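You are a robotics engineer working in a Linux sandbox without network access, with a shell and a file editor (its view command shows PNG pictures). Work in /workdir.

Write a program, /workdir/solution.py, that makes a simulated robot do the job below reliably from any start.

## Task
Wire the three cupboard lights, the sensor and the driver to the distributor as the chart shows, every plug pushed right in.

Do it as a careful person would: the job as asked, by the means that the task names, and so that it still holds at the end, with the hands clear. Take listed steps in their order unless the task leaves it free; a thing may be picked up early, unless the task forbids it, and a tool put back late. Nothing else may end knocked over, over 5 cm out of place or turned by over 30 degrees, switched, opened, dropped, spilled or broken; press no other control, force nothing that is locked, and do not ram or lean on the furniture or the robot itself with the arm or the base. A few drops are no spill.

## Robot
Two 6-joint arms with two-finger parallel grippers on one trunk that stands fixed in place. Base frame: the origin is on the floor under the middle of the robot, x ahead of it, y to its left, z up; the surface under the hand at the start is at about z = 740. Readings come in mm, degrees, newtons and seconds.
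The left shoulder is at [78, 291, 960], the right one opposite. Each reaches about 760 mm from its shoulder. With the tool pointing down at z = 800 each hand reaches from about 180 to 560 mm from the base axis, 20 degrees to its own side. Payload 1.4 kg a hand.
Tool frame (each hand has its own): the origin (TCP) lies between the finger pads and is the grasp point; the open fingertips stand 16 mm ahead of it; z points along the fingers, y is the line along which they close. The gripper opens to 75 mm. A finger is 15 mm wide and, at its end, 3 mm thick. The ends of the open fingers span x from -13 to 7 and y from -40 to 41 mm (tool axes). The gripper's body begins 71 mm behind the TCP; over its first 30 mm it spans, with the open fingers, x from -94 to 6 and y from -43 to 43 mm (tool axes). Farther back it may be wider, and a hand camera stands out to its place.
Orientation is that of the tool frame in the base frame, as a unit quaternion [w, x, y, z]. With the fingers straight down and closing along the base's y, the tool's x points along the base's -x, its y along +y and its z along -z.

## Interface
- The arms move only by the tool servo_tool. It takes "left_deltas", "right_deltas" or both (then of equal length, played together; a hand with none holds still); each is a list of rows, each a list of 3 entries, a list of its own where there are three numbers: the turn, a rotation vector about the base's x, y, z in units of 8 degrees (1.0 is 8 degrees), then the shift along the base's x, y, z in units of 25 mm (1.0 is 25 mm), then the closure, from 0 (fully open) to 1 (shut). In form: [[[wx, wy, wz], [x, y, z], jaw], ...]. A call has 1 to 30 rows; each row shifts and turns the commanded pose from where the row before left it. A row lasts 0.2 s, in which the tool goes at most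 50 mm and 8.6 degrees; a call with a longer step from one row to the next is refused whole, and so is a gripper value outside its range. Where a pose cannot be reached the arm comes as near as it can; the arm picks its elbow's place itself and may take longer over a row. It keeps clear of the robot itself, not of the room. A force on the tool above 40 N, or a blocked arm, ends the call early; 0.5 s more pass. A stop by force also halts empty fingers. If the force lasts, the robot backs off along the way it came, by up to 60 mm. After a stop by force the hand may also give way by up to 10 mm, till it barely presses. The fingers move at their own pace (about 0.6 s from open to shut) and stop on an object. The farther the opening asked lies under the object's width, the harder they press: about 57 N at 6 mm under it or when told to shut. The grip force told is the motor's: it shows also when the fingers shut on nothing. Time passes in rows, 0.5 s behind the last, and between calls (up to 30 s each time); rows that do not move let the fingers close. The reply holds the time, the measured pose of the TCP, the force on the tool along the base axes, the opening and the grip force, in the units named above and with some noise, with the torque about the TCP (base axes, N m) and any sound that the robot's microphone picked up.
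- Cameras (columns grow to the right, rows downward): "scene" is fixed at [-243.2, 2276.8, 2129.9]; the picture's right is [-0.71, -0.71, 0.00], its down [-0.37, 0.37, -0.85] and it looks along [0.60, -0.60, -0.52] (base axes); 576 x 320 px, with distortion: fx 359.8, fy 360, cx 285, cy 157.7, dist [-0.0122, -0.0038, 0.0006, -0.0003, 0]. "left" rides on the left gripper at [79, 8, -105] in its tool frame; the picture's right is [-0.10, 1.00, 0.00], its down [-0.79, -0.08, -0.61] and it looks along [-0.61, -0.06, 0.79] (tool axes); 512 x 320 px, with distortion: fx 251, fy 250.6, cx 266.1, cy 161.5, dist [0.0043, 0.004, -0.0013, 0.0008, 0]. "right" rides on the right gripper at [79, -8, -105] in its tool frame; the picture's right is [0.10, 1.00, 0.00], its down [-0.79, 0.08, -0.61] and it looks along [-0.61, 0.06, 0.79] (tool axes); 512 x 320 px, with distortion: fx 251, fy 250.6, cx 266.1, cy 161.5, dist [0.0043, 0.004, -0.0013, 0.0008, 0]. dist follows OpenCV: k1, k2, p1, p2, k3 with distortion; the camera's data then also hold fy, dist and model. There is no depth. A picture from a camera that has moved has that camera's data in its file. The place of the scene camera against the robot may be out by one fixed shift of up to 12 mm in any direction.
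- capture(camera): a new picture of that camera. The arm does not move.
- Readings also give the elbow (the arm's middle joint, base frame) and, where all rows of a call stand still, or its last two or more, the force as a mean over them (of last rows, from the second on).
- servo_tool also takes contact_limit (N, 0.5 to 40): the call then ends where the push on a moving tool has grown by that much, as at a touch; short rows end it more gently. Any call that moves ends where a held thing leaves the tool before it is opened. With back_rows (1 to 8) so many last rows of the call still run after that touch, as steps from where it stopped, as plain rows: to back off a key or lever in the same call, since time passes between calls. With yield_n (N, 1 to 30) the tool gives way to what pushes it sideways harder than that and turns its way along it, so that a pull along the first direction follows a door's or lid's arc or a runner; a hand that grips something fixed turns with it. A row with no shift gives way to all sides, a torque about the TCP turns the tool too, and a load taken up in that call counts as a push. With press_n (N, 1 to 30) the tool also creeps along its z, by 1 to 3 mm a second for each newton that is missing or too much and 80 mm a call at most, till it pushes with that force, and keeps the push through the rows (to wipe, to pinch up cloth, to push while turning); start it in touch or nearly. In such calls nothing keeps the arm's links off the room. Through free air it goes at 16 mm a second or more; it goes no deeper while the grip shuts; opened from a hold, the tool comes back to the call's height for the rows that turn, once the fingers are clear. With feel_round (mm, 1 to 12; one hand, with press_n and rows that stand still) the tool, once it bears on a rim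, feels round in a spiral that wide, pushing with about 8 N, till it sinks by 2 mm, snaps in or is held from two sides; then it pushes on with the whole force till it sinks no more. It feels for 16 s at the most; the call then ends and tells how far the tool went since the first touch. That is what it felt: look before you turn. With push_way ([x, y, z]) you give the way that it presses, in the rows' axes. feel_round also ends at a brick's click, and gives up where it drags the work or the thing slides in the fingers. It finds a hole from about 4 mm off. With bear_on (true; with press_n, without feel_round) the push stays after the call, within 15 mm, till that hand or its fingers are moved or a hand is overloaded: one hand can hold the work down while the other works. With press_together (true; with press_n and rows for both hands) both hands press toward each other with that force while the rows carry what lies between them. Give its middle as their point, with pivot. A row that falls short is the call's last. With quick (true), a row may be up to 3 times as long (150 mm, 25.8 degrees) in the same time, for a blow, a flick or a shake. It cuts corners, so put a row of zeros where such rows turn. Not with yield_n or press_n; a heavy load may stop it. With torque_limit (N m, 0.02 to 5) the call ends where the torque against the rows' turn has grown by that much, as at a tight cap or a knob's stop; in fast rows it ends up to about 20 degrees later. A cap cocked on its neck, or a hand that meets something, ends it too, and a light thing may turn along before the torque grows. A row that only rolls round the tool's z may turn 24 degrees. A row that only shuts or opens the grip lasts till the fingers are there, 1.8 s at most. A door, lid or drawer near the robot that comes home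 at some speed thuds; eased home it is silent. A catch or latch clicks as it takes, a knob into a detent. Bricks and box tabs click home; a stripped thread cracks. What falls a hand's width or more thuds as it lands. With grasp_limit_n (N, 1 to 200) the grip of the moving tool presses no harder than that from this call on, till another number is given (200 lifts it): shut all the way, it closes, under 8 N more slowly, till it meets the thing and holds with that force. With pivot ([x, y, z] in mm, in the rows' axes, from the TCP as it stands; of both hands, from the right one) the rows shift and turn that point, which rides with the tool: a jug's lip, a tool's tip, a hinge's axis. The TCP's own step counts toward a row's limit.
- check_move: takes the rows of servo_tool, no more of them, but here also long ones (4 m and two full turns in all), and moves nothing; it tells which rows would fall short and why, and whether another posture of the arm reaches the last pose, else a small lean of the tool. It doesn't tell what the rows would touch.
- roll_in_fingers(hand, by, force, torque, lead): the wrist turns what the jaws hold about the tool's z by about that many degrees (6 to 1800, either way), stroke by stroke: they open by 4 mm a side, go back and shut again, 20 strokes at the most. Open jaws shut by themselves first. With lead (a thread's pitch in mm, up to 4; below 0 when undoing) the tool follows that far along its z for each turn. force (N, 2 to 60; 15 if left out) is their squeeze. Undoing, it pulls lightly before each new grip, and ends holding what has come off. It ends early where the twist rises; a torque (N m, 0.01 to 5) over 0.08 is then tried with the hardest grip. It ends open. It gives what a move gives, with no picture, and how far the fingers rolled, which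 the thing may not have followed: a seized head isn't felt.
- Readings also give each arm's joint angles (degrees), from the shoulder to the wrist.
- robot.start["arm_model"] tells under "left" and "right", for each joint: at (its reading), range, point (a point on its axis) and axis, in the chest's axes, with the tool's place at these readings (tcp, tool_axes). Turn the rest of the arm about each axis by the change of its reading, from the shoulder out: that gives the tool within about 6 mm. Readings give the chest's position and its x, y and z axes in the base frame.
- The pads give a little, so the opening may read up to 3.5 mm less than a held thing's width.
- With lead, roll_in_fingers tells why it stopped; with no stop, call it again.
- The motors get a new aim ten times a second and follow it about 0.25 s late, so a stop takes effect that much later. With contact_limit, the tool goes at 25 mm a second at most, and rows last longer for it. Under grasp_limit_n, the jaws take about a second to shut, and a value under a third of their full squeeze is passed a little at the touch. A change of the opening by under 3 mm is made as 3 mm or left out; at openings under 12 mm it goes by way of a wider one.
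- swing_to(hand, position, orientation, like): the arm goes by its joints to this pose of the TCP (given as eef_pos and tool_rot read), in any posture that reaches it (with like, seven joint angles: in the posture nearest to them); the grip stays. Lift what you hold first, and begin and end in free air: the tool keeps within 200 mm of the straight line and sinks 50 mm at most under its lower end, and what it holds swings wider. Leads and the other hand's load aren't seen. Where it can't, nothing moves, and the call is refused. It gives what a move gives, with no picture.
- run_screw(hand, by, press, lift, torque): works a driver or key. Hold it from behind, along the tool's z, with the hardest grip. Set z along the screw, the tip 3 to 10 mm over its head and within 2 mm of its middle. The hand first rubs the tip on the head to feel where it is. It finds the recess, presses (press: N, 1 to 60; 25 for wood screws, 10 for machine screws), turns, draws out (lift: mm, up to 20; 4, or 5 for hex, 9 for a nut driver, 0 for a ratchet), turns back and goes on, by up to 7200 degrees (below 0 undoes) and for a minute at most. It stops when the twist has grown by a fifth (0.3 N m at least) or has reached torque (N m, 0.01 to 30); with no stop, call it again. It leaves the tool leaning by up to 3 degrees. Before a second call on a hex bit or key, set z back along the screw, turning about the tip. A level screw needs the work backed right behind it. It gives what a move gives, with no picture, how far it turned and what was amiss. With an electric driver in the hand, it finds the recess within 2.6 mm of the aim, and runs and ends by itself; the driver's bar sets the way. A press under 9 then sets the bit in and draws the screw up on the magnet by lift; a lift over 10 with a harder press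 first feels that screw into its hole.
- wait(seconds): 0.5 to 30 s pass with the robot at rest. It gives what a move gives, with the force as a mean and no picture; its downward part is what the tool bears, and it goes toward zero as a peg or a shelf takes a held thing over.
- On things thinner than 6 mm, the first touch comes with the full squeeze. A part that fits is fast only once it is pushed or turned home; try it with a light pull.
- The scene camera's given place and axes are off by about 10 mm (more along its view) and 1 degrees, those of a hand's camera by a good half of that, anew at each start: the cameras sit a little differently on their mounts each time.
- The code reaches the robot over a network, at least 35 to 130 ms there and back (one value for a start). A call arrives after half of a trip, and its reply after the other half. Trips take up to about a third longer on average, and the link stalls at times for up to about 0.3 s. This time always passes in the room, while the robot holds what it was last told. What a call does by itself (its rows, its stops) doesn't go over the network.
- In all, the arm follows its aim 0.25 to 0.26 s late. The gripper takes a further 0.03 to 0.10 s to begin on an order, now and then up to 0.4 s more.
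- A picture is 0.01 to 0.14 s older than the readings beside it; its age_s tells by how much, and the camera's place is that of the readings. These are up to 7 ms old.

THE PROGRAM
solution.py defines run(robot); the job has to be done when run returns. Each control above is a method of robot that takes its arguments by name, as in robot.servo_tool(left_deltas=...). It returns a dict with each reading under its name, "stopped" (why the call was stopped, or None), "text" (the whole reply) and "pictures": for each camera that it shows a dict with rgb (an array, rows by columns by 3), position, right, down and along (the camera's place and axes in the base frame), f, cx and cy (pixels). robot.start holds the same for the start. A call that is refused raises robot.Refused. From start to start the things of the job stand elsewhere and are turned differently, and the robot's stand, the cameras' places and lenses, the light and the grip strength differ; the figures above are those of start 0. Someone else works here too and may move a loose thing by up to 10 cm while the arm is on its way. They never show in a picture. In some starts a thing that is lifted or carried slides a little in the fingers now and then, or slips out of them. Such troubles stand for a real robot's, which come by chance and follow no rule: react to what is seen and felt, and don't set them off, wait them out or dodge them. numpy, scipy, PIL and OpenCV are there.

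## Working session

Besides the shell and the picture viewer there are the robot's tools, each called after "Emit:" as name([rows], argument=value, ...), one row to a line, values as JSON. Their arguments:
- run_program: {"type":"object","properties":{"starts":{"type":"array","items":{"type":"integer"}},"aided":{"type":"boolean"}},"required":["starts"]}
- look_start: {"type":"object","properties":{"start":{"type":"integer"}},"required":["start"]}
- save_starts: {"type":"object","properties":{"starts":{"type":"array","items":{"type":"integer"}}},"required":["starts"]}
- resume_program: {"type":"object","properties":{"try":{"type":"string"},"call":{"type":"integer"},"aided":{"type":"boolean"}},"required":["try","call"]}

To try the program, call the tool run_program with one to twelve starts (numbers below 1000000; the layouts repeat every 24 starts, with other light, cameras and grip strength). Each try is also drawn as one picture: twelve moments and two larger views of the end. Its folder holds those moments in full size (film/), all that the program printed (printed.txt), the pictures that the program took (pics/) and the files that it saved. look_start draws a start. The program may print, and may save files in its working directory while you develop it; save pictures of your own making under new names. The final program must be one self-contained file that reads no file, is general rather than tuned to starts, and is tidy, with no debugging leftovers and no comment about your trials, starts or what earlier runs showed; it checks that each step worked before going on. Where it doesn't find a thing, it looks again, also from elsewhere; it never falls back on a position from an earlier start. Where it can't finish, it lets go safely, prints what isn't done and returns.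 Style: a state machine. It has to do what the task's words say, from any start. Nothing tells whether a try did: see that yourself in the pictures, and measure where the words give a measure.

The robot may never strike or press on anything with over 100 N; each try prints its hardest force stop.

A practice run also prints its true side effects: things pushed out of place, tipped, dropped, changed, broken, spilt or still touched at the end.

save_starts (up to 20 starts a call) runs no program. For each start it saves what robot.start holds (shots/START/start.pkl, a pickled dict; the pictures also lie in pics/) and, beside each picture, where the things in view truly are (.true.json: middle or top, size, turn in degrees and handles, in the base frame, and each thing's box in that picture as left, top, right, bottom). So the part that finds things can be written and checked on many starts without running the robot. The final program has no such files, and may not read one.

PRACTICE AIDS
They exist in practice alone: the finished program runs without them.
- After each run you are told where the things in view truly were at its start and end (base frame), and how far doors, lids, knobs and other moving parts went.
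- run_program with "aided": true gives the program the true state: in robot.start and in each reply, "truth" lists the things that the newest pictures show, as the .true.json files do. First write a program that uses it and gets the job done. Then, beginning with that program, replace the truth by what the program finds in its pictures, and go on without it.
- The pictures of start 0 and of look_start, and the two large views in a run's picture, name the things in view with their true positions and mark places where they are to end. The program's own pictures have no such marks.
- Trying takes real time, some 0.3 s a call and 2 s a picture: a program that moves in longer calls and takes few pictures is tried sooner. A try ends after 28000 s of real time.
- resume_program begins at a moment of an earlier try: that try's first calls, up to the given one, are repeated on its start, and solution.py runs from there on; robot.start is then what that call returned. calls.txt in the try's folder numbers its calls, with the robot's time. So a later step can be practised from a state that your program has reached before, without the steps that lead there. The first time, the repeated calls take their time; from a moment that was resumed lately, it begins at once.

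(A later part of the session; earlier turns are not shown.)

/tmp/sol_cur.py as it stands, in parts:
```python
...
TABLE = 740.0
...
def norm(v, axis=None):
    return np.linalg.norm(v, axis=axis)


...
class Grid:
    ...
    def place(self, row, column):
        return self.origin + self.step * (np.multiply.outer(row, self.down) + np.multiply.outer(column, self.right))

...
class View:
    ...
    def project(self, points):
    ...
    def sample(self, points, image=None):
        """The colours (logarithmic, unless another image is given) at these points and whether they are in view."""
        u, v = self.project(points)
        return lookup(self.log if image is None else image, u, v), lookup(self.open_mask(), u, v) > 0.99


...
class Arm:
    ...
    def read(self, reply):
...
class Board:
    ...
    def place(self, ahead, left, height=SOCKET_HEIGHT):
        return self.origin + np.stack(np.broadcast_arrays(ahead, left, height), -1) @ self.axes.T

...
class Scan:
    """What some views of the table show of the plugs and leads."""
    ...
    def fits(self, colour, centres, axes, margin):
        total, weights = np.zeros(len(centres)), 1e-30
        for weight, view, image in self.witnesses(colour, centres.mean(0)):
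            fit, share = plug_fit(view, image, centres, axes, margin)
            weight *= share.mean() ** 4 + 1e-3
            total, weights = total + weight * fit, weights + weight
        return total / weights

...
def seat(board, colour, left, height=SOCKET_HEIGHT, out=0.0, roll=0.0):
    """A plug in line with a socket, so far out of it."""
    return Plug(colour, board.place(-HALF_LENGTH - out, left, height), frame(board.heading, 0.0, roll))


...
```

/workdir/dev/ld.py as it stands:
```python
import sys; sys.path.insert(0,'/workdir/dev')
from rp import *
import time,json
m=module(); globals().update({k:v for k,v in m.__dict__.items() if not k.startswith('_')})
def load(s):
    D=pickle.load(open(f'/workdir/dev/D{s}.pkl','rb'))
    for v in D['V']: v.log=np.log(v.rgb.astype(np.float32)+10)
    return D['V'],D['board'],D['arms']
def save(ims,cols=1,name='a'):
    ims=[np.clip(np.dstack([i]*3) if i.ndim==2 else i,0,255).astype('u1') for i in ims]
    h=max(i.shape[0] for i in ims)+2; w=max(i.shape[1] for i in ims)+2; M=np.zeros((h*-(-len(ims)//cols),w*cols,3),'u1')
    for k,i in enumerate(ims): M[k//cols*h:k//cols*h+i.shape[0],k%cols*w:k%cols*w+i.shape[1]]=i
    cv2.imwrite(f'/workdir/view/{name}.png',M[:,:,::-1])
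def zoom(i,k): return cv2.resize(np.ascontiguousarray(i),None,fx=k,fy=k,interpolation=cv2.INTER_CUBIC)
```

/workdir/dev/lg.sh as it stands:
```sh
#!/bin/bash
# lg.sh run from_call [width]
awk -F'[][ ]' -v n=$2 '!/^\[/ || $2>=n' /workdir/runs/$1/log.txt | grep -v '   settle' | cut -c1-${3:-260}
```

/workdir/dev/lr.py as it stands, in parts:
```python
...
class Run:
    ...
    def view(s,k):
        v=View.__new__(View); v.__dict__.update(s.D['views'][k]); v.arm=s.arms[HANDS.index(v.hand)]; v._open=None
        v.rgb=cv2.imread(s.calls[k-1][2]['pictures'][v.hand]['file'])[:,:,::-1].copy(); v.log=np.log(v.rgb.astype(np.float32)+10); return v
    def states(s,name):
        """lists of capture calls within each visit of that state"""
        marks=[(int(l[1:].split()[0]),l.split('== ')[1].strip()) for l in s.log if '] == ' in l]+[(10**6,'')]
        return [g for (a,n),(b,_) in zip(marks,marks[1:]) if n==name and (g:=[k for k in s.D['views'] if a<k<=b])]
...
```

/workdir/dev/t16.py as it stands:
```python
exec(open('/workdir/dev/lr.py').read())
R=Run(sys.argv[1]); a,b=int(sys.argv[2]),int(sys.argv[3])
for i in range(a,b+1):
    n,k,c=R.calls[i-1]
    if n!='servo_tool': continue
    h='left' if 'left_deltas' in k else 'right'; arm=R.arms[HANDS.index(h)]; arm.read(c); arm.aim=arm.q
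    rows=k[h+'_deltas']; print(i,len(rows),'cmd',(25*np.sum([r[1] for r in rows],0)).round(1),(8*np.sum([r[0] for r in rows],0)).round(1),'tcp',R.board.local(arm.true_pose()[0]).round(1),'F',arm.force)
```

View /workdir/view/b.png

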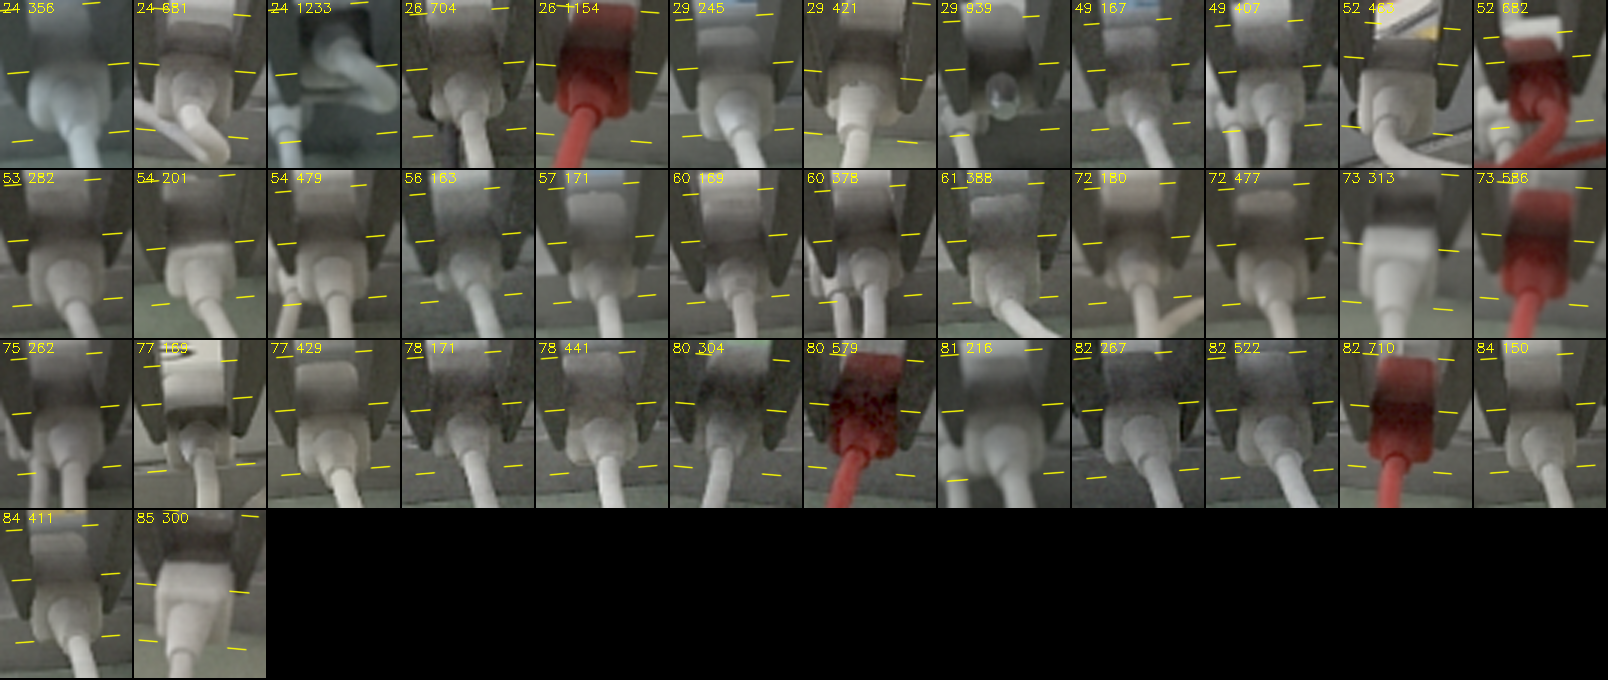

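```bash
cd /workdir && N=9 python3 dev/pu.py 019_start72 019_start73 019_start75 019_start76 019_start77 019_start78 019_start80 019_start81 019_start82 019_start84 019_start85 > /tmp/pu.txt; python3 - <<'EOF'
import re,collections,numpy as np
col=None;D=collections.defaultdict(list);first=collections.Counter()
for l in open('/tmp/pu.txt'):
    if 'plan' in l: st=l[:2];col=l.split()[2]; n=0; continue
    n+=1
    if 'SNAP' in l:
        f=re.findall(r' (\d+):([-\d.]+),',l); fed=l.split('fed')[1].split()[:3]; e=l.split('|')[-1].split()
        d=dict((int(a),float(b)) for a,b in f)
        D[col].append((int(st),n,d.get(4,np.nan),d.get(7,np.nan) if max(d)>7 else np.nan,max(d),*map(float,e),float(fed[0])))
for c,r in D.items():
    r=np.array(r); print(c,len(r),'probes',collections.Counter(r[:,1].astype(int).tolist()))
    for k,n in zip(range(2,9),'out4 out7 snapF eased_out eased_left eased_up fed'.split()): print('  ',n,np.nanpercentile(r[:,k],[0,10,50,90,100]).round(1))
    print('   out4-eased',np.nanpercentile(r[:,2]-r[:,5],[0,10,50,90,100]).round(1))
    print('   snapF by start',[(int(a),int(b)) for a,b in r[:,[0,4]]])
EOF
grep -A1 "plan black" /tmp/pu.txt | grep -v "^--" | cut -c1-200 | grep -v "^81" | head -40
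```

```text
white 60 probes Counter({1: 57, 3: 2, 2: 1})
   out4 [ 4.2  5.1  6.8  9.4 10.4]
   out7 [ 4.   4.6  6.4  9.4 10.2]
   snapF [10.  12.7 14.5 22.  25. ]
   eased_out [-2.6 -1.9  0.4  2.5  4.5]
   eased_left [-2.6 -1.5  0.1  1.1  3.3]
   eased_up [-4.5 -2.9 -1.4 -0.3  0.5]
   fed [ 6.2  6.6  9.  10.7 12. ]
   out4-eased [3.4 5.7 6.6 7.7 8.9]
   snapF by start [(72, 22), (72, 13), (72, 16), (72, 13), (72, 13), (72, 13), (73, 19), (73, 13), (73, 13), (73, 16), (73, 19), (73, 10), (75, 19), (75, 19), (75, 19), (75, 22), (75, 10), (75, 13), (76, 16), (76, 25), (77, 10), (77, 19), (77, 13), (77, 13), (77, 13), (77, 13), (78, 13), (78, 13), (78, 13), (78, 19), (78, 16), (78, 13), (80, 19), (80, 16), (80, 13), (80, 13), (80, 19), (80, 13), (81, 13), (81, 13), (81, 13), (81, 22), (81, 10), (81, 16), (82, 19), (82, 22), (82, 13), (82, 22), (82, 16), (82, 13), (84, 16), (84, 22), (84, 16), (84, 25), (84, 19), (84, 13), (85, 10), (85, 19), (85, 16), (85, 10)]
black 14 probes Counter({1: 11, 2: 3})
   out4 [ 6.1  6.4  8.7 13.  14.9]
   out7 [ 5.5  5.6  8.4 10.7 14.4]
   snapF [10.  10.  13.  18.1 25. ]
   eased_out [-0.5  0.2  1.4  4.   4.5]
   eased_left [0.3 0.5 0.8 1.6 1.9]
   eased_up [-5.  -4.3 -1.  -0.5 -0.5]
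   fed [ 9.8 10.4 12.6 15.  15.1]
   out4-eased [ 5.1  5.4  6.4 12.2 13.2]
   snapF by start [(72, 16), (72, 10), (73, 16), (73, 13), (75, 10), (77, 13), (78, 13), (78, 13), (80, 16), (80, 16), (82, 19), (82, 25), (84, 10), (84, 13)]
red 6 probes Counter({1: 6})
   out4 [5.8 6.  8.  9.  9.3]
   out7 [5.5 5.8 7.3 9.  9.3]
   snapF [10.  11.5 16.  17.5 19. ]
   eased_out [-0.8 -0.2  1.   2.4  2.8]
   eased_left [-2.1 -1.4 -0.4  0.1  0.2]
   eased_up [-1.7 -1.3 -0.8  0.   0.2]
   fed [ 7.7  8.   9.6 10.8 11.2]
   out4-eased [5.1 5.8 6.8 7.2 7.4]
   snapF by start [(72, 16), (73, 10), (78, 13), (80, 19), (82, 16), (84, 16)]
72 plan black 80.0 left roll0 shut [-1.  -0.5 -0. ]
  563 (0.0, 0.5) s1 fed 11.8 0.6 -0.1 | 4:7.8,1,-0 7:7.7,1,0 10:7.2,2,1 13:6.3,2,0 16:2.1,2,0SNAP | 1.3 0.8 -0.5
72 plan black 139.0 left roll0 shut [-0.9  0.8 -0.2]
  611 (0.0, 0.5) s6 fed 10.9 1.2 -0.9 | 4:6.5,2,-1 7:6.6,2,-0 10:2.4,2,0SNAP | 1.4 1.4 -0.9
73 plan black 80.0 left roll0 shut [-0.1 -0.2  0.6]
  492 (0.0, 0.5) s6 fed 14.7 0.8 -1.4 | 4:10.6,1,-1 7:10.5,2,-1 10:10.0,2,-0 13:9.0,3,-0 16:5.1,2,-0SNAP | 4.1 0.5 -1.0
73 plan black 139.0 left roll0 shut [-0.2  1.2 -0.7]
  535 (0.0, 0.5) s1 fed 17.7 1.0 -1.6 | 4:17.4,1,-2 7:18.0,2,-2 | 17.3 1.6 -2.3
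75 plan black 80.0 left roll0 shut [1.  2.4 1.3]
  538 (0.0, 0.5) s2 fed 14.9 0.9 -1.1 | 4:14.9,1,-2 7:5.5,1,-0 10:3.1,1,-0SNAP | 1.7 1.6 -0.9
77 plan black 80.0 left roll0 shut [-0.3 -0.6 -1.2]
  533 (0.0, 0.5) s7 fed 9.8 -0.1 0.2 | 4:6.3,-0,-0 7:5.5,-0,-0 10:5.4,-0,0 13:1.3,-0,0SNAP | -0.5 0.9 -0.5
77 plan black 139.0 left roll0 shut [0.1 0.1 0.3]
  579 (0.0, 0.5) s2 fed 13.1 -0.4 -0.7 | 4:12.9,1,-1 7:13.4,-0,-1 10:13.6,-1,-1 13:13.5,-1,-1 | 12.9 -1.2 -1.0
78 plan black 80.0 left roll0 shut [-0.3  1.2 -1. ]
  531 (0.0, 0.5) s4 fed 13.7 0.2 -1.0 | 4:14.0,-1,-1 7:14.4,-1,-1 10:7.2,-1,1 13:2.0,-1,0SNAP | 1.1 0.3 -0.9
78 plan black 139.0 left roll0 shut [-0.6  0.2  0.1]
  601 (0.0, 0.5) s2 fed 17.4 0.8 -0.9 | 4:17.5,0,-2 7:17.9,-1,-1 | 16.7 2.2 -2.1
80 plan black 80.0 left roll0 shut [-0.5 -0.2 -0.1]
  497 (0.0, 0.5) s5 fed 12.8 0.6 -2.0 | 4:8.8,0,-2 7:8.8,1,-2 10:8.2,1,-1 13:7.4,1,-1 16:3.4,1,-1SNAP | 2.5 0.7 -2.2
80 plan black 139.0 left roll0 shut [-0.1 -1.4  0.6]
  541 (0.0, 0.5) s2 fed 13.2 1.0 -1.2 | 4:8.6,1,-1 7:8.8,1,-1 10:8.4,1,-1 13:7.3,1,-0 16:3.5,1,-0SNAP | 2.5 0.9 -1.7
  471 (0.0, 0.5) s3 fed 17.2 2.0 -7.2 | 4:17.4,2,-10 | 16.6 2.1 -10.6
  580 (0.0, 0.5) s8 fed 14.2 2.1 -4.9 | 4:14.4,3,-8 | 13.2 3.2 -9.1
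  687 (0.0, 0.5) s1 fed 15.8 -0.1 -6.1 | 4:16.1,0,-9 | 15.0 0.9 -9.3
  782 (0.0, 0.5) s3 fed 13.3 1.4 -5.0 | 4:13.4,2,-9 | 12.2 3.0 -9.0
  900 (0.0, 0.5) s3 fed 13.7 0.9 -7.4 | 4:14.0,1,-8 | 13.0 1.9 -8.3
  1007 (0.0, 0.5) s4 fed 14.4 0.3 -6.2 | 4:14.9,1,-8 | 13.7 1.4 -8.1
82 plan white 48.0 left roll0 shut [-0.5  0.5  0. ]
82 plan black 80.0 left roll0 shut [ 0.1  0.6 -0. ]
  609 (0.0, 0.5) s3 fed 12.5 1.4 -0.8 | 4:8.2,1,-1 7:8.1,2,-0 10:7.3,3,-0 13:6.4,3,-0 16:3.6,3,0 19:2.1,3,0SNAP | 1.2 1.6 -1.1
82 plan black 139.0 left roll0 shut [ 3.2 -1.9  2.5]
  655 (0.0, 0.5) s1 fed 13.1 1.1 -1.6 | 4:13.0,2,-2 7:13.4,2,-1 10:13.4,3,-0 13:13.2,3,-1 | 12.0 1.8 -1.6
84 plan black 80.0 left roll0 shut [-0.2  0.7 -0.3]
  497 (0.0, 0.5) s0 fed 10.2 0.2 -0.1 | 4:6.1,1,-0 7:6.0,0,0 10:2.6,0,1SNAP | 0.9 0.6 -0.6
84 plan black 139.0 left roll0 shut [-0.3  0.4  0.6]
  536 (0.0, 0.5) s0 fed 11.3 0.5 -1.1 | 4:6.9,1,-1 7:7.0,0,-1 10:5.1,0,-0 13:2.2,0,-0SNAP | 1.0 0.8 -1.3
```

```bash
cd /workdir && dev/lg.sh 019_start76 225 220 | head -48; python3 dev/t16.py 019_start76 256 266
```

```text
[225 371s]   push 4.0 [11.85 -3.06 -2.92] [-3.3  1.9  3.2] 
[226 373s]   push 7.0 [11.7  -3.91 -2.56] [-8.8 -2.2  1.7] 
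[227 374s]   eased [11.14 -3.25 -3.2 ] [0.9 0.3 0.6] 11.8
[237 389s] probe (-2.2, 3.5)
[238 392s]   fed [14.69 -0.73  5.22] [-4.8 -0.9  0.1]
[239 394s]   push 4.0 [12.68  0.83 -1.27] [ 0.   2.9 -1.1] 
[240 395s]   push 7.0 [11.99  0.3  -1.52] [-10.5  -2.5   0.7] 
[241 396s]   eased [10.59  0.49 -1.21] [-5.1 -3.1 -0.1] 11.8
[251 408s] probe (0.0, 8.0)
[252 411s]   fed [-0.88  8.4  14.31] [-5.6 -2.5  2.3]
[253 412s]   push 4.0 [-23.23   5.83  25.53] [-1.5 -1.7  0.4] 
[254 414s]   push 7.0 [-67.06   5.09  54.34] [-3.6 -1.9  0.1] 
[255 417s]   push 10.0 [-127.39   -1.62   96.29] [-6.8 -2.8 -0.9] 
[256 422s]   push 13.0 [-149.88  -34.7   112.88] [-2.6 -0.8 -0.6] 
[257 426s]   push 16.0 [-167.01  -70.06  140.16] [ 0.2 -0.6 -0.1] 
[258 430s]   push 19.0 [-185.02  -97.99  168.17] [-4.7 -2.2 -1.5] 
[259 435s]   push 22.0 [-198.74 -122.11  188.81] [-0.1 -0.2 -1.4] 
[260 440s]   push 25.0 [-208.86 -148.89  240.81] [ 1.7 -0.2  1.7] 
[261 441s]   eased [-143.22 -141.19  234.41] [3.7 4.1 7.6] 11.8
[262 448s]   stopped: stopped in row 30 (right hand): the arm was blocked; the commanded pose is now the measured one
[262 448s] TROUBLE INSERT the right arm was stopped: stopped in row 30 (right hand): the arm was blocked; the commanded pose is now the measured one
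[262 448s] == RECOVER
[270 479s] == SCAN
[287 500s] scan white 5 [([-199.0, -162.0], -89, 1.9, 1.4), ([-55.0, 69.0], 136, 1.6, 0.8), ([-217.0, 310.0], 88, 1.5, 1.0), ([-107.0, -141.0], -43, 1.3, 0.8), ([-20.0, 300.0], 97, 1.1, 0.7)]
[287 500s] scan black 2 [([-156.0, 403.0], 104, 1.5, 1.0), ([-74.0, 112.0], -74, 1.5, 0.8)]
[287 500s] scan red 1 [([-22.0, 4.0], 140, 1.3, 1.1)]
[287 500s] == CHOOSE
[287 500s] margin 82.58461051664771 [61. 61. 61. 61. 21. 13. 68. 68. 68. 68. 68. 68. 24. 66. 66.]
[287 500s] plan white [-107. -141.] -43 to -16.0 right cost 0.2 z [ 0.5   0.   -0.87]   along -3 roll 0 goal None
[287 500s] == INSPECT
[291 509s] inspect [(array([-1.36,  3.18,  0.  ]), -1.0, 1.5, 1.02)]
[291 509s] plan white [-106. -137.] -44 to -16.0 right cost 0.2 z [ 0.5   0.   -0.87]   along -3 roll 0 goal None
[291 509s] == PICK
[298 519s] down [-1.01 -1.46 -0.59] [0.8 0.4 0.3]
[302 524s] shut [-1.4   0.62 -0.37] [-1.47 -1.55  0.59] 17.0 [ 0.8 -0.1  0.8]
[302 524s] TROUBLE PICK the fingers did not close on the plug alone
[302 524s] == RECOVER
[304 527s] == SCAN
[321 549s] scan white 5 [([-215.0, 310.0], 90, 1.9, 1.4), ([-199.0, -163.0], -88, 1.7, 1.5), ([-16.0, 295.0], 98, 1.5, 0.4), ([-57.0, 71.0], 136, 1.4, 0.8), ([-109.0, -143.0], -47, 1.4, 0.7)]
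[321 549s] scan black 2 [([-155.0, 402.0], 104, 1.6, 1.0), ([-75.0, 111.0], -74, 1.5, 0.9)]
[321 549s] scan red 1 [([-20.0, 7.0], -179, 1.4, 0.8)]
[321 549s] == CHOOSE
[321 549s] margin 82.5846105166477 [61. 61. 61. 61. 21. 11. 69. 69. 69. 69. 69. 69. 24. 66. 66.]
[321 549s] plan white [-109. -143.] -47 to -16.0 right cost 0.8 z [ 0.5   0.   -0.87]   along -7 roll 0 goal None
[321 549s] == INSPECT
[325 558s] inspect [(array([-0.57,  3.2 ,  0.  ]), 0.5, 1.51, 1.12)]
[325 558s] plan white [-107. -140.] -46 to -16.0 right cost 0.8 z [ 0.5   0.   -0.87]   along -7 roll 0 goal None
[325 558s] == PICK
256 22 cmd [ 20.  -27.4  25.8] [-0.4 -0.6  0.5] tcp [128.1 -46.5 895.5] F [-2.6 -0.8 -0.6]
257 18 cmd [ 13.9 -32.9  15.7] [-0.4 -0.9  0.4] tcp [145.1 -81.5 922.9] F [ 0.2 -0.6 -0.1]
258 18 cmd [ 20.4 -27.8  29.1] [-0.8 -4.6 -0.2] tcp [ 163.  -109.5  947.1] F [-4.7 -2.2 -1.5]
259 21 cmd [ 13.7 -24.8  27.1] [-0.9 -4.  -0.1] tcp [ 176.8 -133.9  965.7] F [-0.1 -0.2 -1.4]
260 20 cmd [ -7.3 -28.6   6. ] [-0.7  2.9  0.5] tcp [ 187.3 -160.4 1014.4] F [ 1.7 -0.2  1.7]
261 5 cmd [-68.7 -26.4  -8.8] [-1.5 16.5  2.1] tcp [ 119.  -160.4 1016.8] F [3.7 4.1 7.6]
262 30 cmd [-51.3  87.1 -63.6] [ 4.1 -2.3  0.7] tcp [ 101.2 -120.3 1015.1] F [-1.1 -1.1  0.2]
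263 30 cmd [-146.5    0.1   -0.8] [ 0.4 -0.1 -0.3] tcp [ -49.1 -119.3 1005.5] F [3.3 0.2 2.3]
264 8 cmd [-35.5  -1.4  -3.3] [-0.4  0.8  0. ] tcp [ -81.2 -118.9 1006.4] F [3.1 1.4 0.8]
265 21 cmd [ -41.4    2.7 -231.8] [-3.7 25.3 -0.7] tcp [-123.8 -116.2  782. ] F [-0.5 -0.4  1.1]
266 9 cmd [ 26.1  -4.7 -24. ] [-0.3 -0.1  0.3] tcp [ -97.1 -116.8  763.4] F [-1.9 -1.   4.8]
```

```bash
cd /workdir && cat dev/t19.py | head -30; python3 dev/t19.py 019_start76:0 019_start76:3 019_start76:4 019_start76:5
```

```text
"""t19.py RUN:scanindex ... : colour mosaics of scans"""
exec(open('/workdir/dev/lr.py').read())
out=[]
for a in sys.argv[1:]:
    n,i,*h=a.split(':'); R=Run(n); g=R.states('SCAN')[int(i)]; vs=[R.view(k) for k in g]
    grid=R.board.plan(30.0,TABLE_LEFT-20,TABLE+(float(h[0]) if h else 3.0),(200,600),1.45)
    im,q=mosaic(vs,grid.points(),sharpness=10.); im=(np.exp(im)-10).clip(0,255); im=(255*(im/np.percentile(im,99.5)).clip(0,1)**.8).astype('u1').copy()
    cv2.putText(im,f'{n[-2:]} #{i} {g[-1]}',(2,12),0,.45,(255,255,0)); out.append(im)
save(out,2,'b')
```

View /workdir/view/b.png

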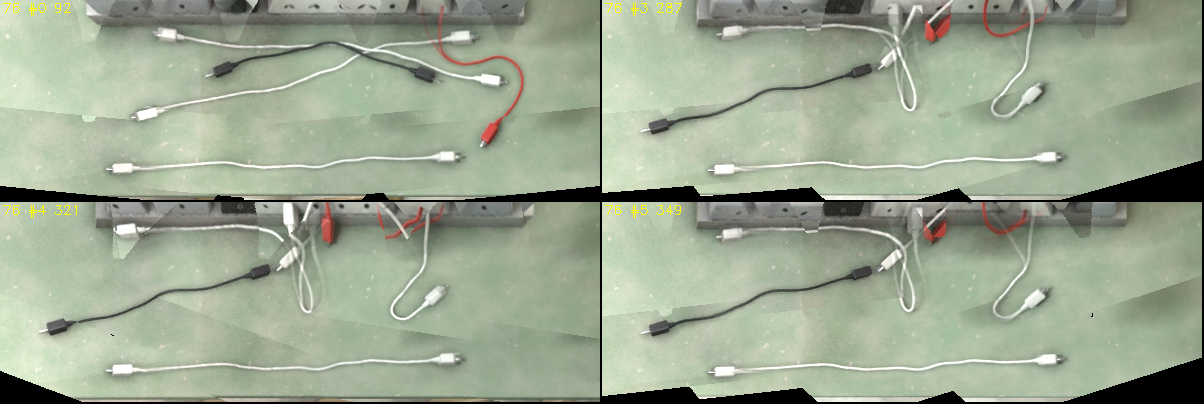

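```bash
cd /workdir && grep -A8 "^76 plan" /tmp/pu.txt | cut -c1-200 | head -22;  dev/lg.sh 019_start76 170 220 | grep -E "plan|inspect|offsets|shut|down|halt" | head -8; G=0.7 python3 dev/pic.py 019_start76 3 3 183@150,110,320,300 196@150,90,320,280 291@170,110,340,300
```

```text
76 plan white 48.0 right roll0 shut [ 0.  -0.3  0.1]
  146 (0.0, 0.5) s5 fed 11.8 -0.2 -0.7 | 4:10.2,-0,-1 7:9.9,-1,-1 10:8.8,-2,-1 13:6.6,-2,-1 16:4.2,-2,-0SNAP | 3.6 -0.1 -1.8
76 plan white -16.0 right roll0 shut [ 1.  -0.2 -0.7]
  195 (0.0, 0.5) s5 fed 13.7 -1.3 -0.3 | 4:12.4,-1,-1 7:11.8,-2,-1 | 11.0 -2.0 -1.3
  209 (0.0, 4.5) s8 fed 11.6 -1.1 -3.8 | 4:11.9,-1,-4 7:11.9,-2,-4 | 10.6 -1.5 -4.6
  223 (2.2, 3.5) s8 fed 11.6 -3.0 -2.6 | 4:11.8,-3,-3 7:11.7,-4,-3 | 11.1 -3.2 -3.2
  237 (-2.2, 3.5) s8 fed 14.7 -0.7 5.2 | 4:12.7,1,-1 7:12.0,0,-2 | 10.6 0.5 -1.2
  251 (0.0, 8.0) s8 fed -0.9 8.4 14.3 | 4:-23.2,6,26 7:-67.1,5,54 10:-127.4,-2,96 13:-149.9,-35,113 16:-167.0,-70,140 19:-185.0,-98,168 22:-198.7,-122,189 25:-208.9,-149,241 | -143.2 -141.2 234.4
76 plan white -16.0 right roll0 shut [-0.4 -0.2 -0.8]
  460 (0.0, 0.5) s8 fed 10.1 0.4 -1.8 | 4:8.7,0,-2 7:8.5,-1,-2 10:8.3,-1,-1 13:7.0,-1,-1 16:5.8,-2,-1 19:5.5,-2,-1 22:3.4,-1,-1 25:2.9,-1,-2SNAP | 2.0 0.1 -2.1
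77 plan white 48.0 left roll0 shut [-1.4  1.4  1. ]
  172 (0.0, 0.5) s1 fed 12.8 -0.0 -0.9 | 4:13.7,-1,-4 7:13.9,-1,-5 | 12.2 0.9 -5.7
  185 (0.0, 4.5) s7 fed 13.8 0.1 -4.1 | 4:12.6,0,-8 | 10.7 1.8 -8.2
  192 (2.2, 3.5) s2 fed 10.1 -0.3 -2.3 | 4:7.8,-1,-3 7:6.4,-1,-3 10:5.4,-2,-2SNAP | 3.0 0.1 -2.2
77 plan white -16.0 left roll0 shut [-0.4  0.4 -0.3]
  237 (0.0, 0.5) s5 fed 6.6 -0.0 -1.2 | 4:5.1,-0,-2 7:5.2,-0,-2 10:4.3,0,-1 13:3.5,0,-1 16:2.6,0,-1 19:-1.5,0,-1SNAP | -2.6 -0.1 -1.1
77 plan white -48.0 left roll0 shut [ 0.2 -0.4  0.1]
[172 289s] plan white [ -27. -185.] -86 to -16.0 right cost 0.4 z [ 0.5   0.   -0.87]   along -3 roll 0 goal None
[176 298s] inspect [(array([-3.99,  0.81,  0.  ]), 0.0, 1.95, 0.79)]
[176 298s] plan white [ -26. -180.] -86 to -16.0 right cost 0.4 z [ 0.5   0.   -0.87]   along -3 roll 0 goal None
[180 305s] down [-0.7   3.56  3.77] [-1.3 -0.6  1.5]
[184 310s] shut [ 0.99 -0.24 -0.74] [0.05 0.27 0.35] 12.2 [ 2.9  1.7 -0.2]
[188 320s] offsets [(80.0, array([ 0.3, -0.4])), (16.0, array([ 0.5, -0.4])), (-80.0, array([ 0.5, -0.7]))]
[287 500s] plan white [-107. -141.] -43 to -16.0 right cost 0.2 z [ 0.5   0.   -0.87]   along -3 roll 0 goal None
[291 509s] inspect [(array([-1.36,  3.18,  0.  ]), -1.0, 1.5, 1.02)]
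```

View /workdir/view/a.png

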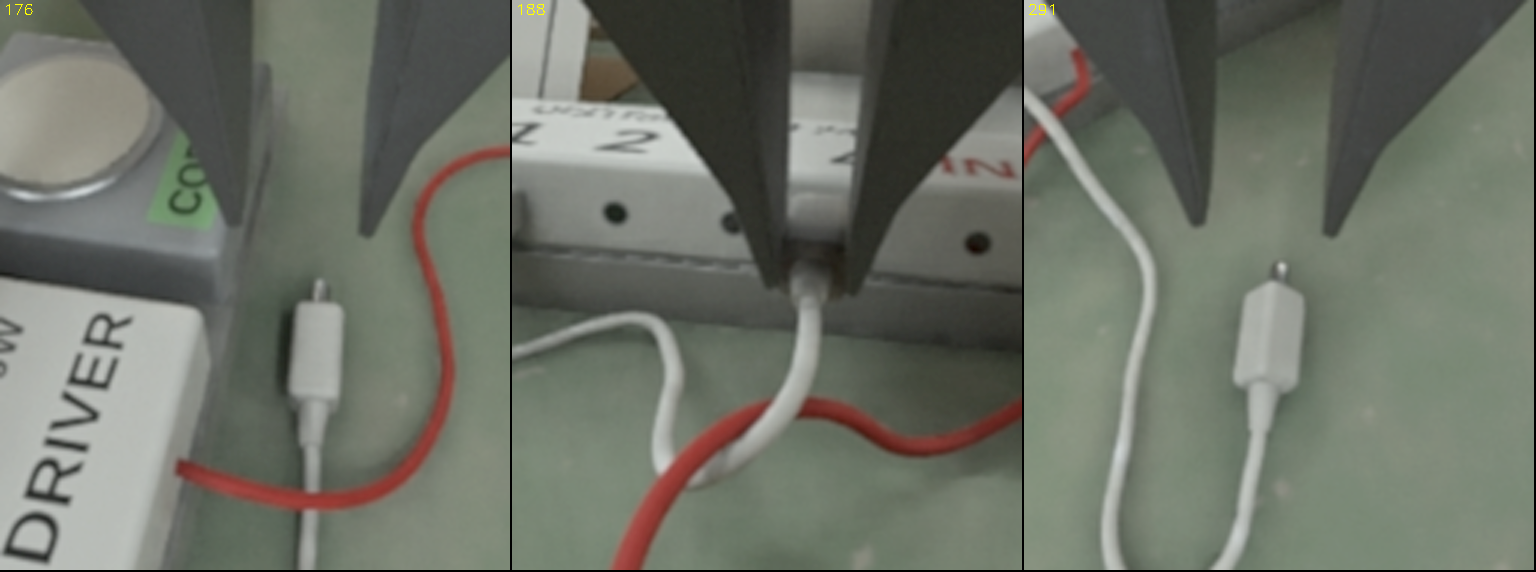

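```bash
cd /workdir && python3 - <<'EOF'
import re,collections,numpy as np
rows=collections.defaultdict(list)
for l in open('/tmp/pu.txt'):
    if 'plan' in l: w=l.split(); st=w[0]; tag=w[2][0]+w[3][:-2]+w[4][0].upper(); continue
    if 'SNAP' in l: e=l.split('|')[-1].split(); rows[st].append(f'{tag}:{e[0]}')
for s,r in rows.items(): print(s,' '.join(r))
EOF
grep -h "\] board \[" runs/019_start76/log.txt | cut -c1-200; sed -n 75,194p src/c_calibration.py
```

```text
72 w48L:2.8 w-16L:2.2 w-48L:-2.0 w-223R:1.0 w213L:-0.8 w297L:-1.9 b80L:1.3 b139L:1.4 r-80R:0.4
73 w48L:0.1 w-16L:-0.1 w-48L:-0.3 w-223R:-0.4 w213L:2.5 w297L:1.6 b80L:4.1 b139L:4.5 r-80R:0.7
75 w48L:2.3 w-16L:2.5 w-48L:-0.6 w-223R:0.2 w213L:-0.6 w297L:0.4 b80L:1.7
76 w48R:3.6 w-16R:2.0
77 w48L:3.0 w-16L:-2.6 w-48L:-0.4 w-223L:-1.3 w213L:-0.5 w297L:0.8 b80L:-0.5
78 w48L:2.1 w-16L:3.6 w-48L:3.0 w-223R:0.3 w213L:0.6 w297L:0.5 b80L:1.1 b139L:3.9 r-80R:2.0
80 w48L:1.4 w-16L:0.9 w-48L:-2.3 w-223R:0.6 w213L:-1.1 w297L:-1.3 b80L:2.5 b139L:2.5 r-80R:1.2
81 w48L:1.7 w-16L:1.9 w-48L:0.7 w-223R:-2.6 w213L:4.5 w297L:-0.4
82 w48L:2.2 w-16L:-0.9 w-48L:0.6 w-223R:-1.5 w213L:2.2 w297L:0.7 b80L:1.2 b139L:-0.1 r-80R:2.8
84 w48L:-1.2 w-16L:-1.8 w-48L:-2.4 w-223R:-0.2 w213L:-1.3 w297L:-2.2 b80L:0.9 b139L:1.0 r-80L:-0.8
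85 w48R:0.2 w-16L:1.9 w-48L:0.8 w-223R:-1.1
[22 27s] board [526. -22.   0.] 0.0 0.79061955
[71 104s] board [527.75 -21.92   0.  ] -0.15 [ 1.75  0.08 -0.   -0.34] 113 112 0.17
[71 104s] board [527.75 -21.92   0.  ] -0.14 [ 0.    0.    0.   -0.34] 113 112 0.17
[71 104s] board [527.75 -21.92   0.  ] -0.14 [ 0.   -0.    0.   -0.34] 113 112 0.17
        self.on_table = table[rows.astype(int), columns.astype(int)]
        self.places = grid.place(rows, columns)
        self.pixels = np.column_stack(view.project(self.places))

    def match(self, other):
        """Index pairs of the spots that both pictures show."""
        pairs = []
        if min(len(self.looks), len(other.looks)) < 8:
            return pairs
        for height, on_table in ((0.0, True), (BOX_TOP - TABLE, False)):
            mine, theirs = [np.flatnonzero(marks.on_table == on_table) for marks in (self, other)]
            if min(len(mine), len(theirs)) < 8:
                continue
            a, b = [marks.view.on_plane(marks.pixels[index], UP * (TABLE + height))[:, :2]
                    for marks, index in ((self, mine), (other, theirs))]
            first, second = self.looks[mine], other.looks[theirs]
            unlike = (first ** 2).sum(1)[:, None] + (second ** 2).sum(1) - 2 * first @ second.T
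            unlike[norm(a[:, None] - b, 2) > 55] = 1e7
            best = unlike.argmin(1)
            least, next_least = np.partition(unlike, 1, axis=1)[:, :2].T
            good = np.flatnonzero((least < 0.72 * next_least) & (least < 280 ** 2)
                                  & (unlike.argmin(0)[best] == np.arange(len(mine))))
            if len(good) < 7:
                continue
            mapping, agree = cv2.estimateAffine2D(a[good], b[best[good]], ransacReprojThreshold=2.5)
            if mapping is not None and agree.sum() >= 6 and np.abs(mapping[:, :2] - np.eye(2)).max() < 0.2:
                good = good[agree.ravel() > 0]
                pairs += zip(mine[good], theirs[best[good]])
        return pairs


def table_mask(colour, seen):
    """Where a rectified picture shows the green top of the table."""
    smooth = masked_blur(colour, seen.astype(np.float32), 3)
    green = greenness(smooth)
    return seen & (green > 0.5 * np.percentile(green[seen], 80)) & (green > 0.03) & (smooth.mean(2) > 3.9)


class Survey:
    """Fits both arms' models so that all pictures agree on where the marks are (bundle adjustment)."""

    def __init__(self, arms):
        self.arms, self.marks, self.links = list(arms), [], []

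    def add(self, view):
        marks = Marks(view)
        start = np.cumsum([0] + [len(m.pixels) for m in self.marks])
        for other, first in zip(self.marks, start):
            self.links += [(start[-1] + mine, first + theirs) for mine, theirs in marks.match(other)]
        self.marks.append(marks)

    def tracks(self):
        """For each sighting of a mark seen more than once: its picture, its mark, its ray and whether on the table."""
        views = np.repeat(np.arange(len(self.marks)), [len(m.pixels) for m in self.marks])
        graph = sparse.coo_matrix((np.ones(len(self.links)), np.transpose(self.links)), shape=(len(views),) * 2)
        labels = csgraph.connected_components(graph, directed=False)[1]
        keep = np.bincount(labels)[labels] > 1
        rays = np.vstack([m.view.undistort(m.pixels) for m in self.marks if len(m.pixels)])
        on_table = np.concatenate([m.on_table for m in self.marks])
        return views[keep], np.unique(labels[keep], return_inverse=True)[1], rays[keep], on_table[keep]

    def fit(self, rounds=14, tolerance=16.0):
        """Returns how many sightings agree with the fit for each arm."""
        if not self.links:
            return [0] * len(self.arms)
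        views = [m.view for m in self.marks]
        which, mark, rays, on_table = self.tracks()
        count, size = np.bincount(mark), len(MODEL_MEAN)
        flat = np.bincount(mark, on_table) > 0
        height = np.where(flat, TABLE, BOX_TOP)
        eyes, axes = np.array([v.eye for v in views])[which], np.array([v.axes for v in views])[which]
        way = np.einsum("nij,nj->ni", axes, np.c_[rays, np.ones(len(rays))])
        hits = eyes + way * ((height[mark] - eyes[:, 2]) / way[:, 2])[:, None]
        places = np.column_stack([np.bincount(mark, hits[:, k]) / count for k in range(3)])
        owner = np.array([self.arms.index(v.arm) for v in views])
        shared = size * len(self.arms)
        stiffness = vec(np.tile(MODEL_SPREAD, len(self.arms)), np.tile(SLACK_SPREAD, len(views))) ** -2.0
        for step in range(rounds):
            scale = max(0.6, tolerance * 0.7 ** step)
            eyes, axes = np.array([v.eye for v in views])[which], np.array([v.axes for v in views])[which]
            offset = places[mark] - eyes
            local = np.einsum("nji,nj->ni", axes, offset)
            focal = views[0].lens[0, 0]
            error = focal * (local[:, :2] / local[:, 2:] - rays)
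            weight = 1.0 / (0.5 * np.sqrt(1 + (norm(error, 1) / scale) ** 2))
            by_local = np.concatenate([np.broadcast_to(np.eye(2), (len(rays), 2, 2)),
                                       -(local[:, :2] / local[:, 2:])[..., None]], 2)
            by_place = (weight * focal / local[:, 2])[:, None, None] * by_local @ axes.transpose(0, 2, 1)
            by_camera = np.concatenate([-by_place, by_place @ skew(offset)], 2)
            by_model = by_camera @ np.array([v.arm.camera_jacobian(v) for v in views])[which]
            cameras = sparse.hstack([block_rows(by_model, owner[which], len(self.arms)),
                                     block_rows(by_camera, which, len(views))]).tocsr()
            points = block_rows(by_place, mark, len(count))
            error = error * weight[:, None]
            lifted = places[:, 2] - height
            hold = np.where(flat, 0.4 ** -2.0 / (1 + (lifted / scale) ** 2), 15.0 ** -2.0)
            blocks = np.tile(np.eye(3) * 1e-6, (len(count), 1, 1))
            np.add.at(blocks, mark, by_place.transpose(0, 2, 1) @ by_place)
            blocks[:, 2, 2] += hold
            inverse = sparse.block_diag(np.linalg.inv(blocks), format="csr")
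            pull = points.T @ error.ravel() + np.outer(hold * lifted, UP).ravel()
            mixed = cameras.T @ points
            strain = vec(*[arm.model - MODEL_MEAN for arm in self.arms], *[v.slack for v in views])
            normal = (cameras.T @ cameras - mixed @ inverse @ mixed.T).toarray() + np.diag(stiffness)
            change = -np.linalg.solve(normal, cameras.T @ error.ravel() + stiffness * strain - mixed @ (inverse @ pull))
            places -= (inverse @ (pull + mixed.T @ change)).reshape(-1, 3)
            for arm, part in zip(self.arms, change[:shared].reshape(-1, size)):
                arm.model += part
            for view, part in zip(views, change[shared:].reshape(-1, 6)):
                view.slack += part
                view.update()
        agree = norm(error, 1) / weight < 1.0
        self.debug = dict(places=places, flat=flat, count=count, agree=np.bincount(which, agree, len(views)), err=norm(error, 1) / weight)  #DBG
        return [int(agree[owner[which] == k].sum()) for k in range(len(self.arms))]


def block_rows(blocks, columns, count):
    """A sparse matrix with one of these blocks in each block row, in the given block column."""
    return sparse.bsr_matrix((blocks, columns, np.arange(len(blocks) + 1)),
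                             shape=(len(blocks) * blocks.shape[1], count * blocks.shape[2])).tocsr()
```

```bash
cd /workdir
grep -n "VERIFY" -A2 runs/019_start72/log.txt | cut -c1-200; n=$(grep "== VERIFY" runs/019_start72/log.txt | sed 's/\[\([0-9]*\).*/\1/'); G=0.8 python3 dev/pic.py 019_start72 0.78 4 $n-$((n+30))
```

```text
401:[660 1031s] == VERIFY
402-[678 1057s] tails [0.7, 0.8, 0.46, 0.23, 0.92, 0.65, 0.44, 0.31, 0.48]
403-[678 1057s] == FINISH
```

View /workdir/view/a.png

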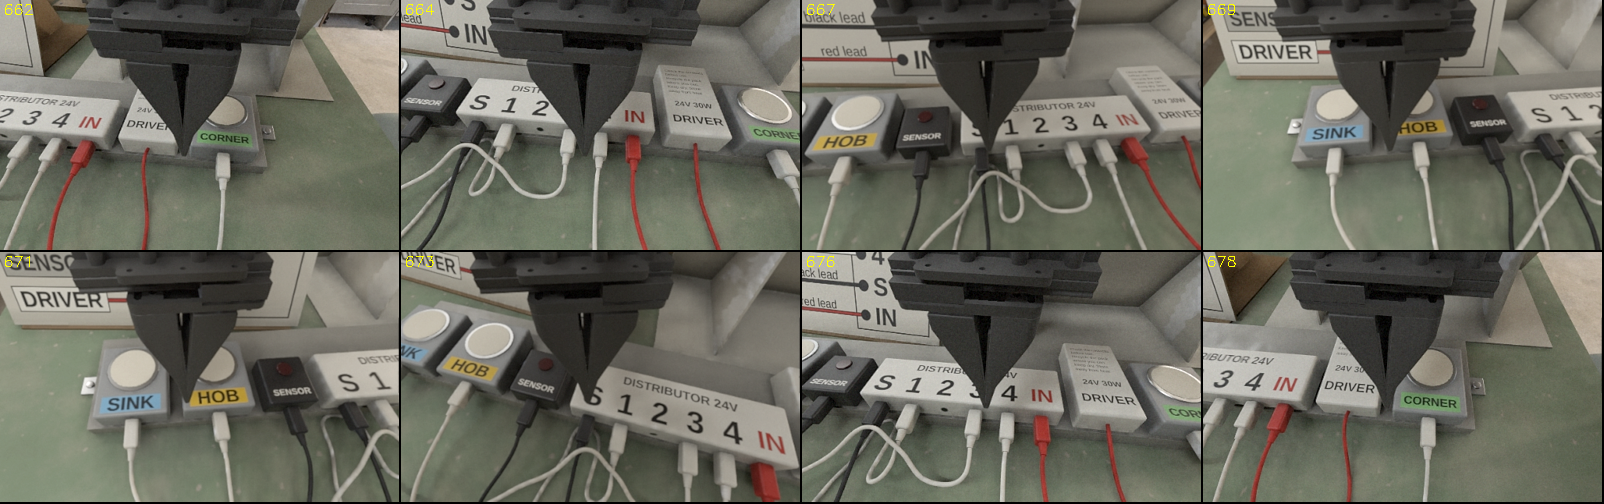

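```bash
cd /workdir && cat > dev/t21.py <<'EOF'
exec(open('/workdir/dev/lr.py').read())
SE=[(297,WHITE),(213,WHITE),(139,BLACK),(80,BLACK),(48,WHITE),(-16,WHITE),(-48,WHITE),(-80,RED),(-223,WHITE)]
outs=np.arange(-3,12.1,.5)
for a in sys.argv[1:]:
    n,st,i,*sl=a.split(':'); R=Run(n); g=R.states(st)[int(i)]
    if sl: g=g[int(sl[0]):int(sl[1])]
    sc=Scan([R.view(k) for k in g],R.board); line=a[9:]+' '
    for left,col in SE:
        P=[seat(R.board,col,left,out=o) for o in outs]
        f=sc.fits(col,np.array([p.centre for p in P]),np.array([p.axes for p in P]),1.5)
        line+=f' | {outs[f.argmax()]:4.1f} {f.max():.1f} d{f[6]-f[18]:5.2f}'
    print(line)
EOF
python3 dev/t21.py $(for s in 72 73 78 80 82 84; do echo 019_start$s:VERIFY:0:0:4 019_start$s:VERIFY:0:4:8; done) 019_start77:SCAN:-1 019_start77:SCAN:-2 019_start77:SCAN:-3
```

```text
72:VERIFY:0:0:4  |  4.0 1.1 d-0.46 |  3.0 0.6 d-0.07 |  2.0 0.3 d 0.00 |  3.5 0.2 d-0.01 |  4.0 0.7 d-0.16 |  3.0 0.6 d-0.08 |  2.0 0.3 d 0.04 |  2.0 0.4 d-0.01 |  6.5 1.2 d-0.42
72:VERIFY:0:4:8  |  3.5 1.1 d-0.40 | 10.0 0.6 d-0.07 |  1.5 0.5 d-0.03 |  2.5 0.4 d-0.06 |  9.5 1.1 d-0.17 |  9.0 1.1 d-0.20 |  9.5 0.8 d-0.08 |  1.5 1.0 d 0.09 |  3.0 1.7 d-0.17
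73:VERIFY:0:0:4  |  4.0 1.2 d-0.50 |  4.0 0.8 d-0.26 |  3.5 0.3 d-0.03 |  5.0 0.4 d-0.18 |  3.5 0.8 d-0.20 |  3.5 0.7 d-0.19 |  8.0 0.6 d-0.07 |  3.5 0.8 d-0.01 |  7.0 1.2 d-0.35
73:VERIFY:0:4:8  |  4.0 1.6 d-0.49 | 11.0 1.0 d-0.29 | 11.5 0.4 d 0.01 |  3.0 0.5 d-0.04 |  3.0 1.2 d-0.22 |  9.5 1.1 d-0.26 |  3.0 0.9 d-0.17 |  2.0 1.1 d-0.01 |  3.0 1.6 d-0.31
78:VERIFY:0:0:4  | 11.0 0.2 d-0.11 |  6.0 0.3 d-0.19 |  9.0 0.4 d-0.12 |  4.0 0.4 d-0.11 |  4.0 0.6 d-0.08 |  3.0 0.7 d-0.05 |  9.0 0.7 d-0.14 |  8.0 0.9 d-0.07 | 10.0 0.9 d-0.35
78:VERIFY:0:4:8  | 11.5 0.4 d-0.14 |  4.0 0.5 d-0.23 |  6.0 0.6 d-0.22 |  4.5 0.5 d-0.14 | 10.0 0.8 d-0.07 |  4.0 0.9 d-0.23 |  8.5 1.0 d-0.34 |  3.0 1.0 d-0.18 | 11.0 1.2 d-0.54
80:VERIFY:0:0:4  |  3.5 1.0 d-0.27 |  2.0 0.8 d-0.04 |  9.5 0.4 d-0.02 |  2.0 0.5 d-0.05 |  3.0 0.8 d-0.08 |  7.5 0.6 d-0.13 |  2.0 0.6 d-0.05 |  2.0 0.8 d-0.06 |  7.5 1.3 d-0.23
80:VERIFY:0:4:8  |  3.5 1.3 d-0.35 |  9.5 1.0 d-0.08 | 11.0 0.6 d-0.01 |  2.0 0.7 d 0.05 |  2.5 1.2 d-0.05 |  2.0 0.9 d-0.11 |  2.5 0.8 d-0.00 |  9.0 0.8 d-0.06 |  1.5 1.3 d-0.09
82:VERIFY:0:0:4  |  2.0 0.5 d-0.08 | 10.0 0.5 d-0.06 | 10.0 0.4 d-0.04 |  4.5 0.5 d-0.09 |  3.5 0.9 d-0.28 |  3.5 0.9 d-0.25 |  3.0 0.8 d-0.23 |  3.0 1.0 d-0.31 |  7.5 1.4 d-0.61
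82:VERIFY:0:4:8  |  3.5 1.0 d-0.33 |  2.5 0.6 d 0.01 |  3.5 0.4 d 0.02 |  1.5 0.5 d-0.07 |  4.0 1.0 d-0.25 |  3.0 1.0 d-0.27 |  7.0 0.8 d-0.20 |  2.5 1.0 d-0.21 |  4.5 1.7 d-0.68
84:VERIFY:0:0:4  |  2.0 1.1 d 0.07 |  3.0 0.9 d-0.11 |  0.0 0.3 d 0.03 |  1.5 0.4 d-0.00 |  9.0 0.8 d-0.10 |  1.0 0.4 d 0.02 |  2.0 0.4 d 0.03 |  9.5 0.4 d 0.01 |  9.0 0.3 d-0.07
84:VERIFY:0:4:8  |  2.5 1.5 d-0.11 | 10.0 1.1 d-0.18 | -0.5 0.4 d 0.05 |  0.5 0.5 d 0.05 |  1.0 1.0 d 0.08 | 11.0 0.8 d 0.04 |  0.0 0.6 d 0.10 | 10.5 0.6 d 0.04 | 11.5 0.2 d-0.02
77:SCAN:-1  |  3.0 0.7 d-0.15 |  3.0 0.8 d-0.13 |  7.0 0.5 d-0.26 |  1.5 0.3 d 0.01 |  3.0 0.6 d-0.08 |  2.0 0.4 d 0.05 |  2.5 0.7 d-0.13 | -3.0 0.0 d 0.00 |  2.5 0.2 d-0.01
77:SCAN:-2  |  1.0 0.7 d 0.09 |  2.0 0.7 d-0.05 | 12.0 0.4 d-0.12 |  6.0 0.2 d-0.02 |  5.5 0.5 d-0.13 | 11.5 0.7 d-0.20 |  1.0 0.3 d 0.06 | -3.0 0.0 d 0.00 |  7.5 0.6 d-0.26
77:SCAN:-3  |  3.5 0.8 d-0.23 |  3.5 0.9 d-0.19 |  7.5 0.5 d-0.28 |  3.0 0.3 d-0.00 |  2.0 0.5 d 0.00 |  3.0 0.3 d-0.01 |  2.0 0.7 d-0.05 | -3.0 0.0 d 0.00 |  2.0 0.3 d 0.04
```

```bash
cd /workdir && cat > dev/t22.py <<'EOF'
exec(open('/workdir/dev/lr.py').read())
SE=[(297,WHITE),(213,WHITE),(139,BLACK),(80,BLACK),(48,WHITE),(-16,WHITE),(-48,WHITE),(-80,RED),(-223,WHITE)]
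out=[]
for a in sys.argv[1:]:
    n,st,i,*sl=a.split(':'); R=Run(n); g=R.states(st)[int(i)]
    if sl: g=g[int(sl[0]):int(sl[1])]
    V=[R.view(k) for k in g]
    for left,col in SE:
        p=seat(R.board,col,left,out=1.0); c=p.place(-13.)
        v=max(V,key=lambda v:v.sample(p.place(np.array([-20.,0.])))[1].all()*(v.eye[2]-TABLE)/norm(v.eye-c)**2)
        u,w=map(int,v.project(c)); u=min(max(u,21),490); w=min(max(w,30),290); off=(u-21,w-28); k=4
        im=np.ascontiguousarray(zoom(255*(v.rgb[w-28:w+28,u-21:u+21]/255)**.6,k).clip(0,255).astype('u1'))
        for z in (6.5,-6.5):
            for ys in ((-11,-6.5),(6.5,11)):
                q=(np.column_stack(v.project(p.place(np.array([-13,-13.]),np.array(ys),z)))-off+.5)*k-.5; cv2.line(im,np.int32(q[0]*8),np.int32(q[1]*8),(255,255,0),1,cv2.LINE_AA,3)
        out.append(np.ascontiguousarray(im[::-1,::-1]))
save(out,9,'b')
EOF
python3 dev/t22.py 019_start72:VERIFY:0:0:4 019_start78:VERIFY:0:4:8 019_start82:VERIFY:0:0:4 019_start77:SCAN:-1
```

```text
(no output)
```

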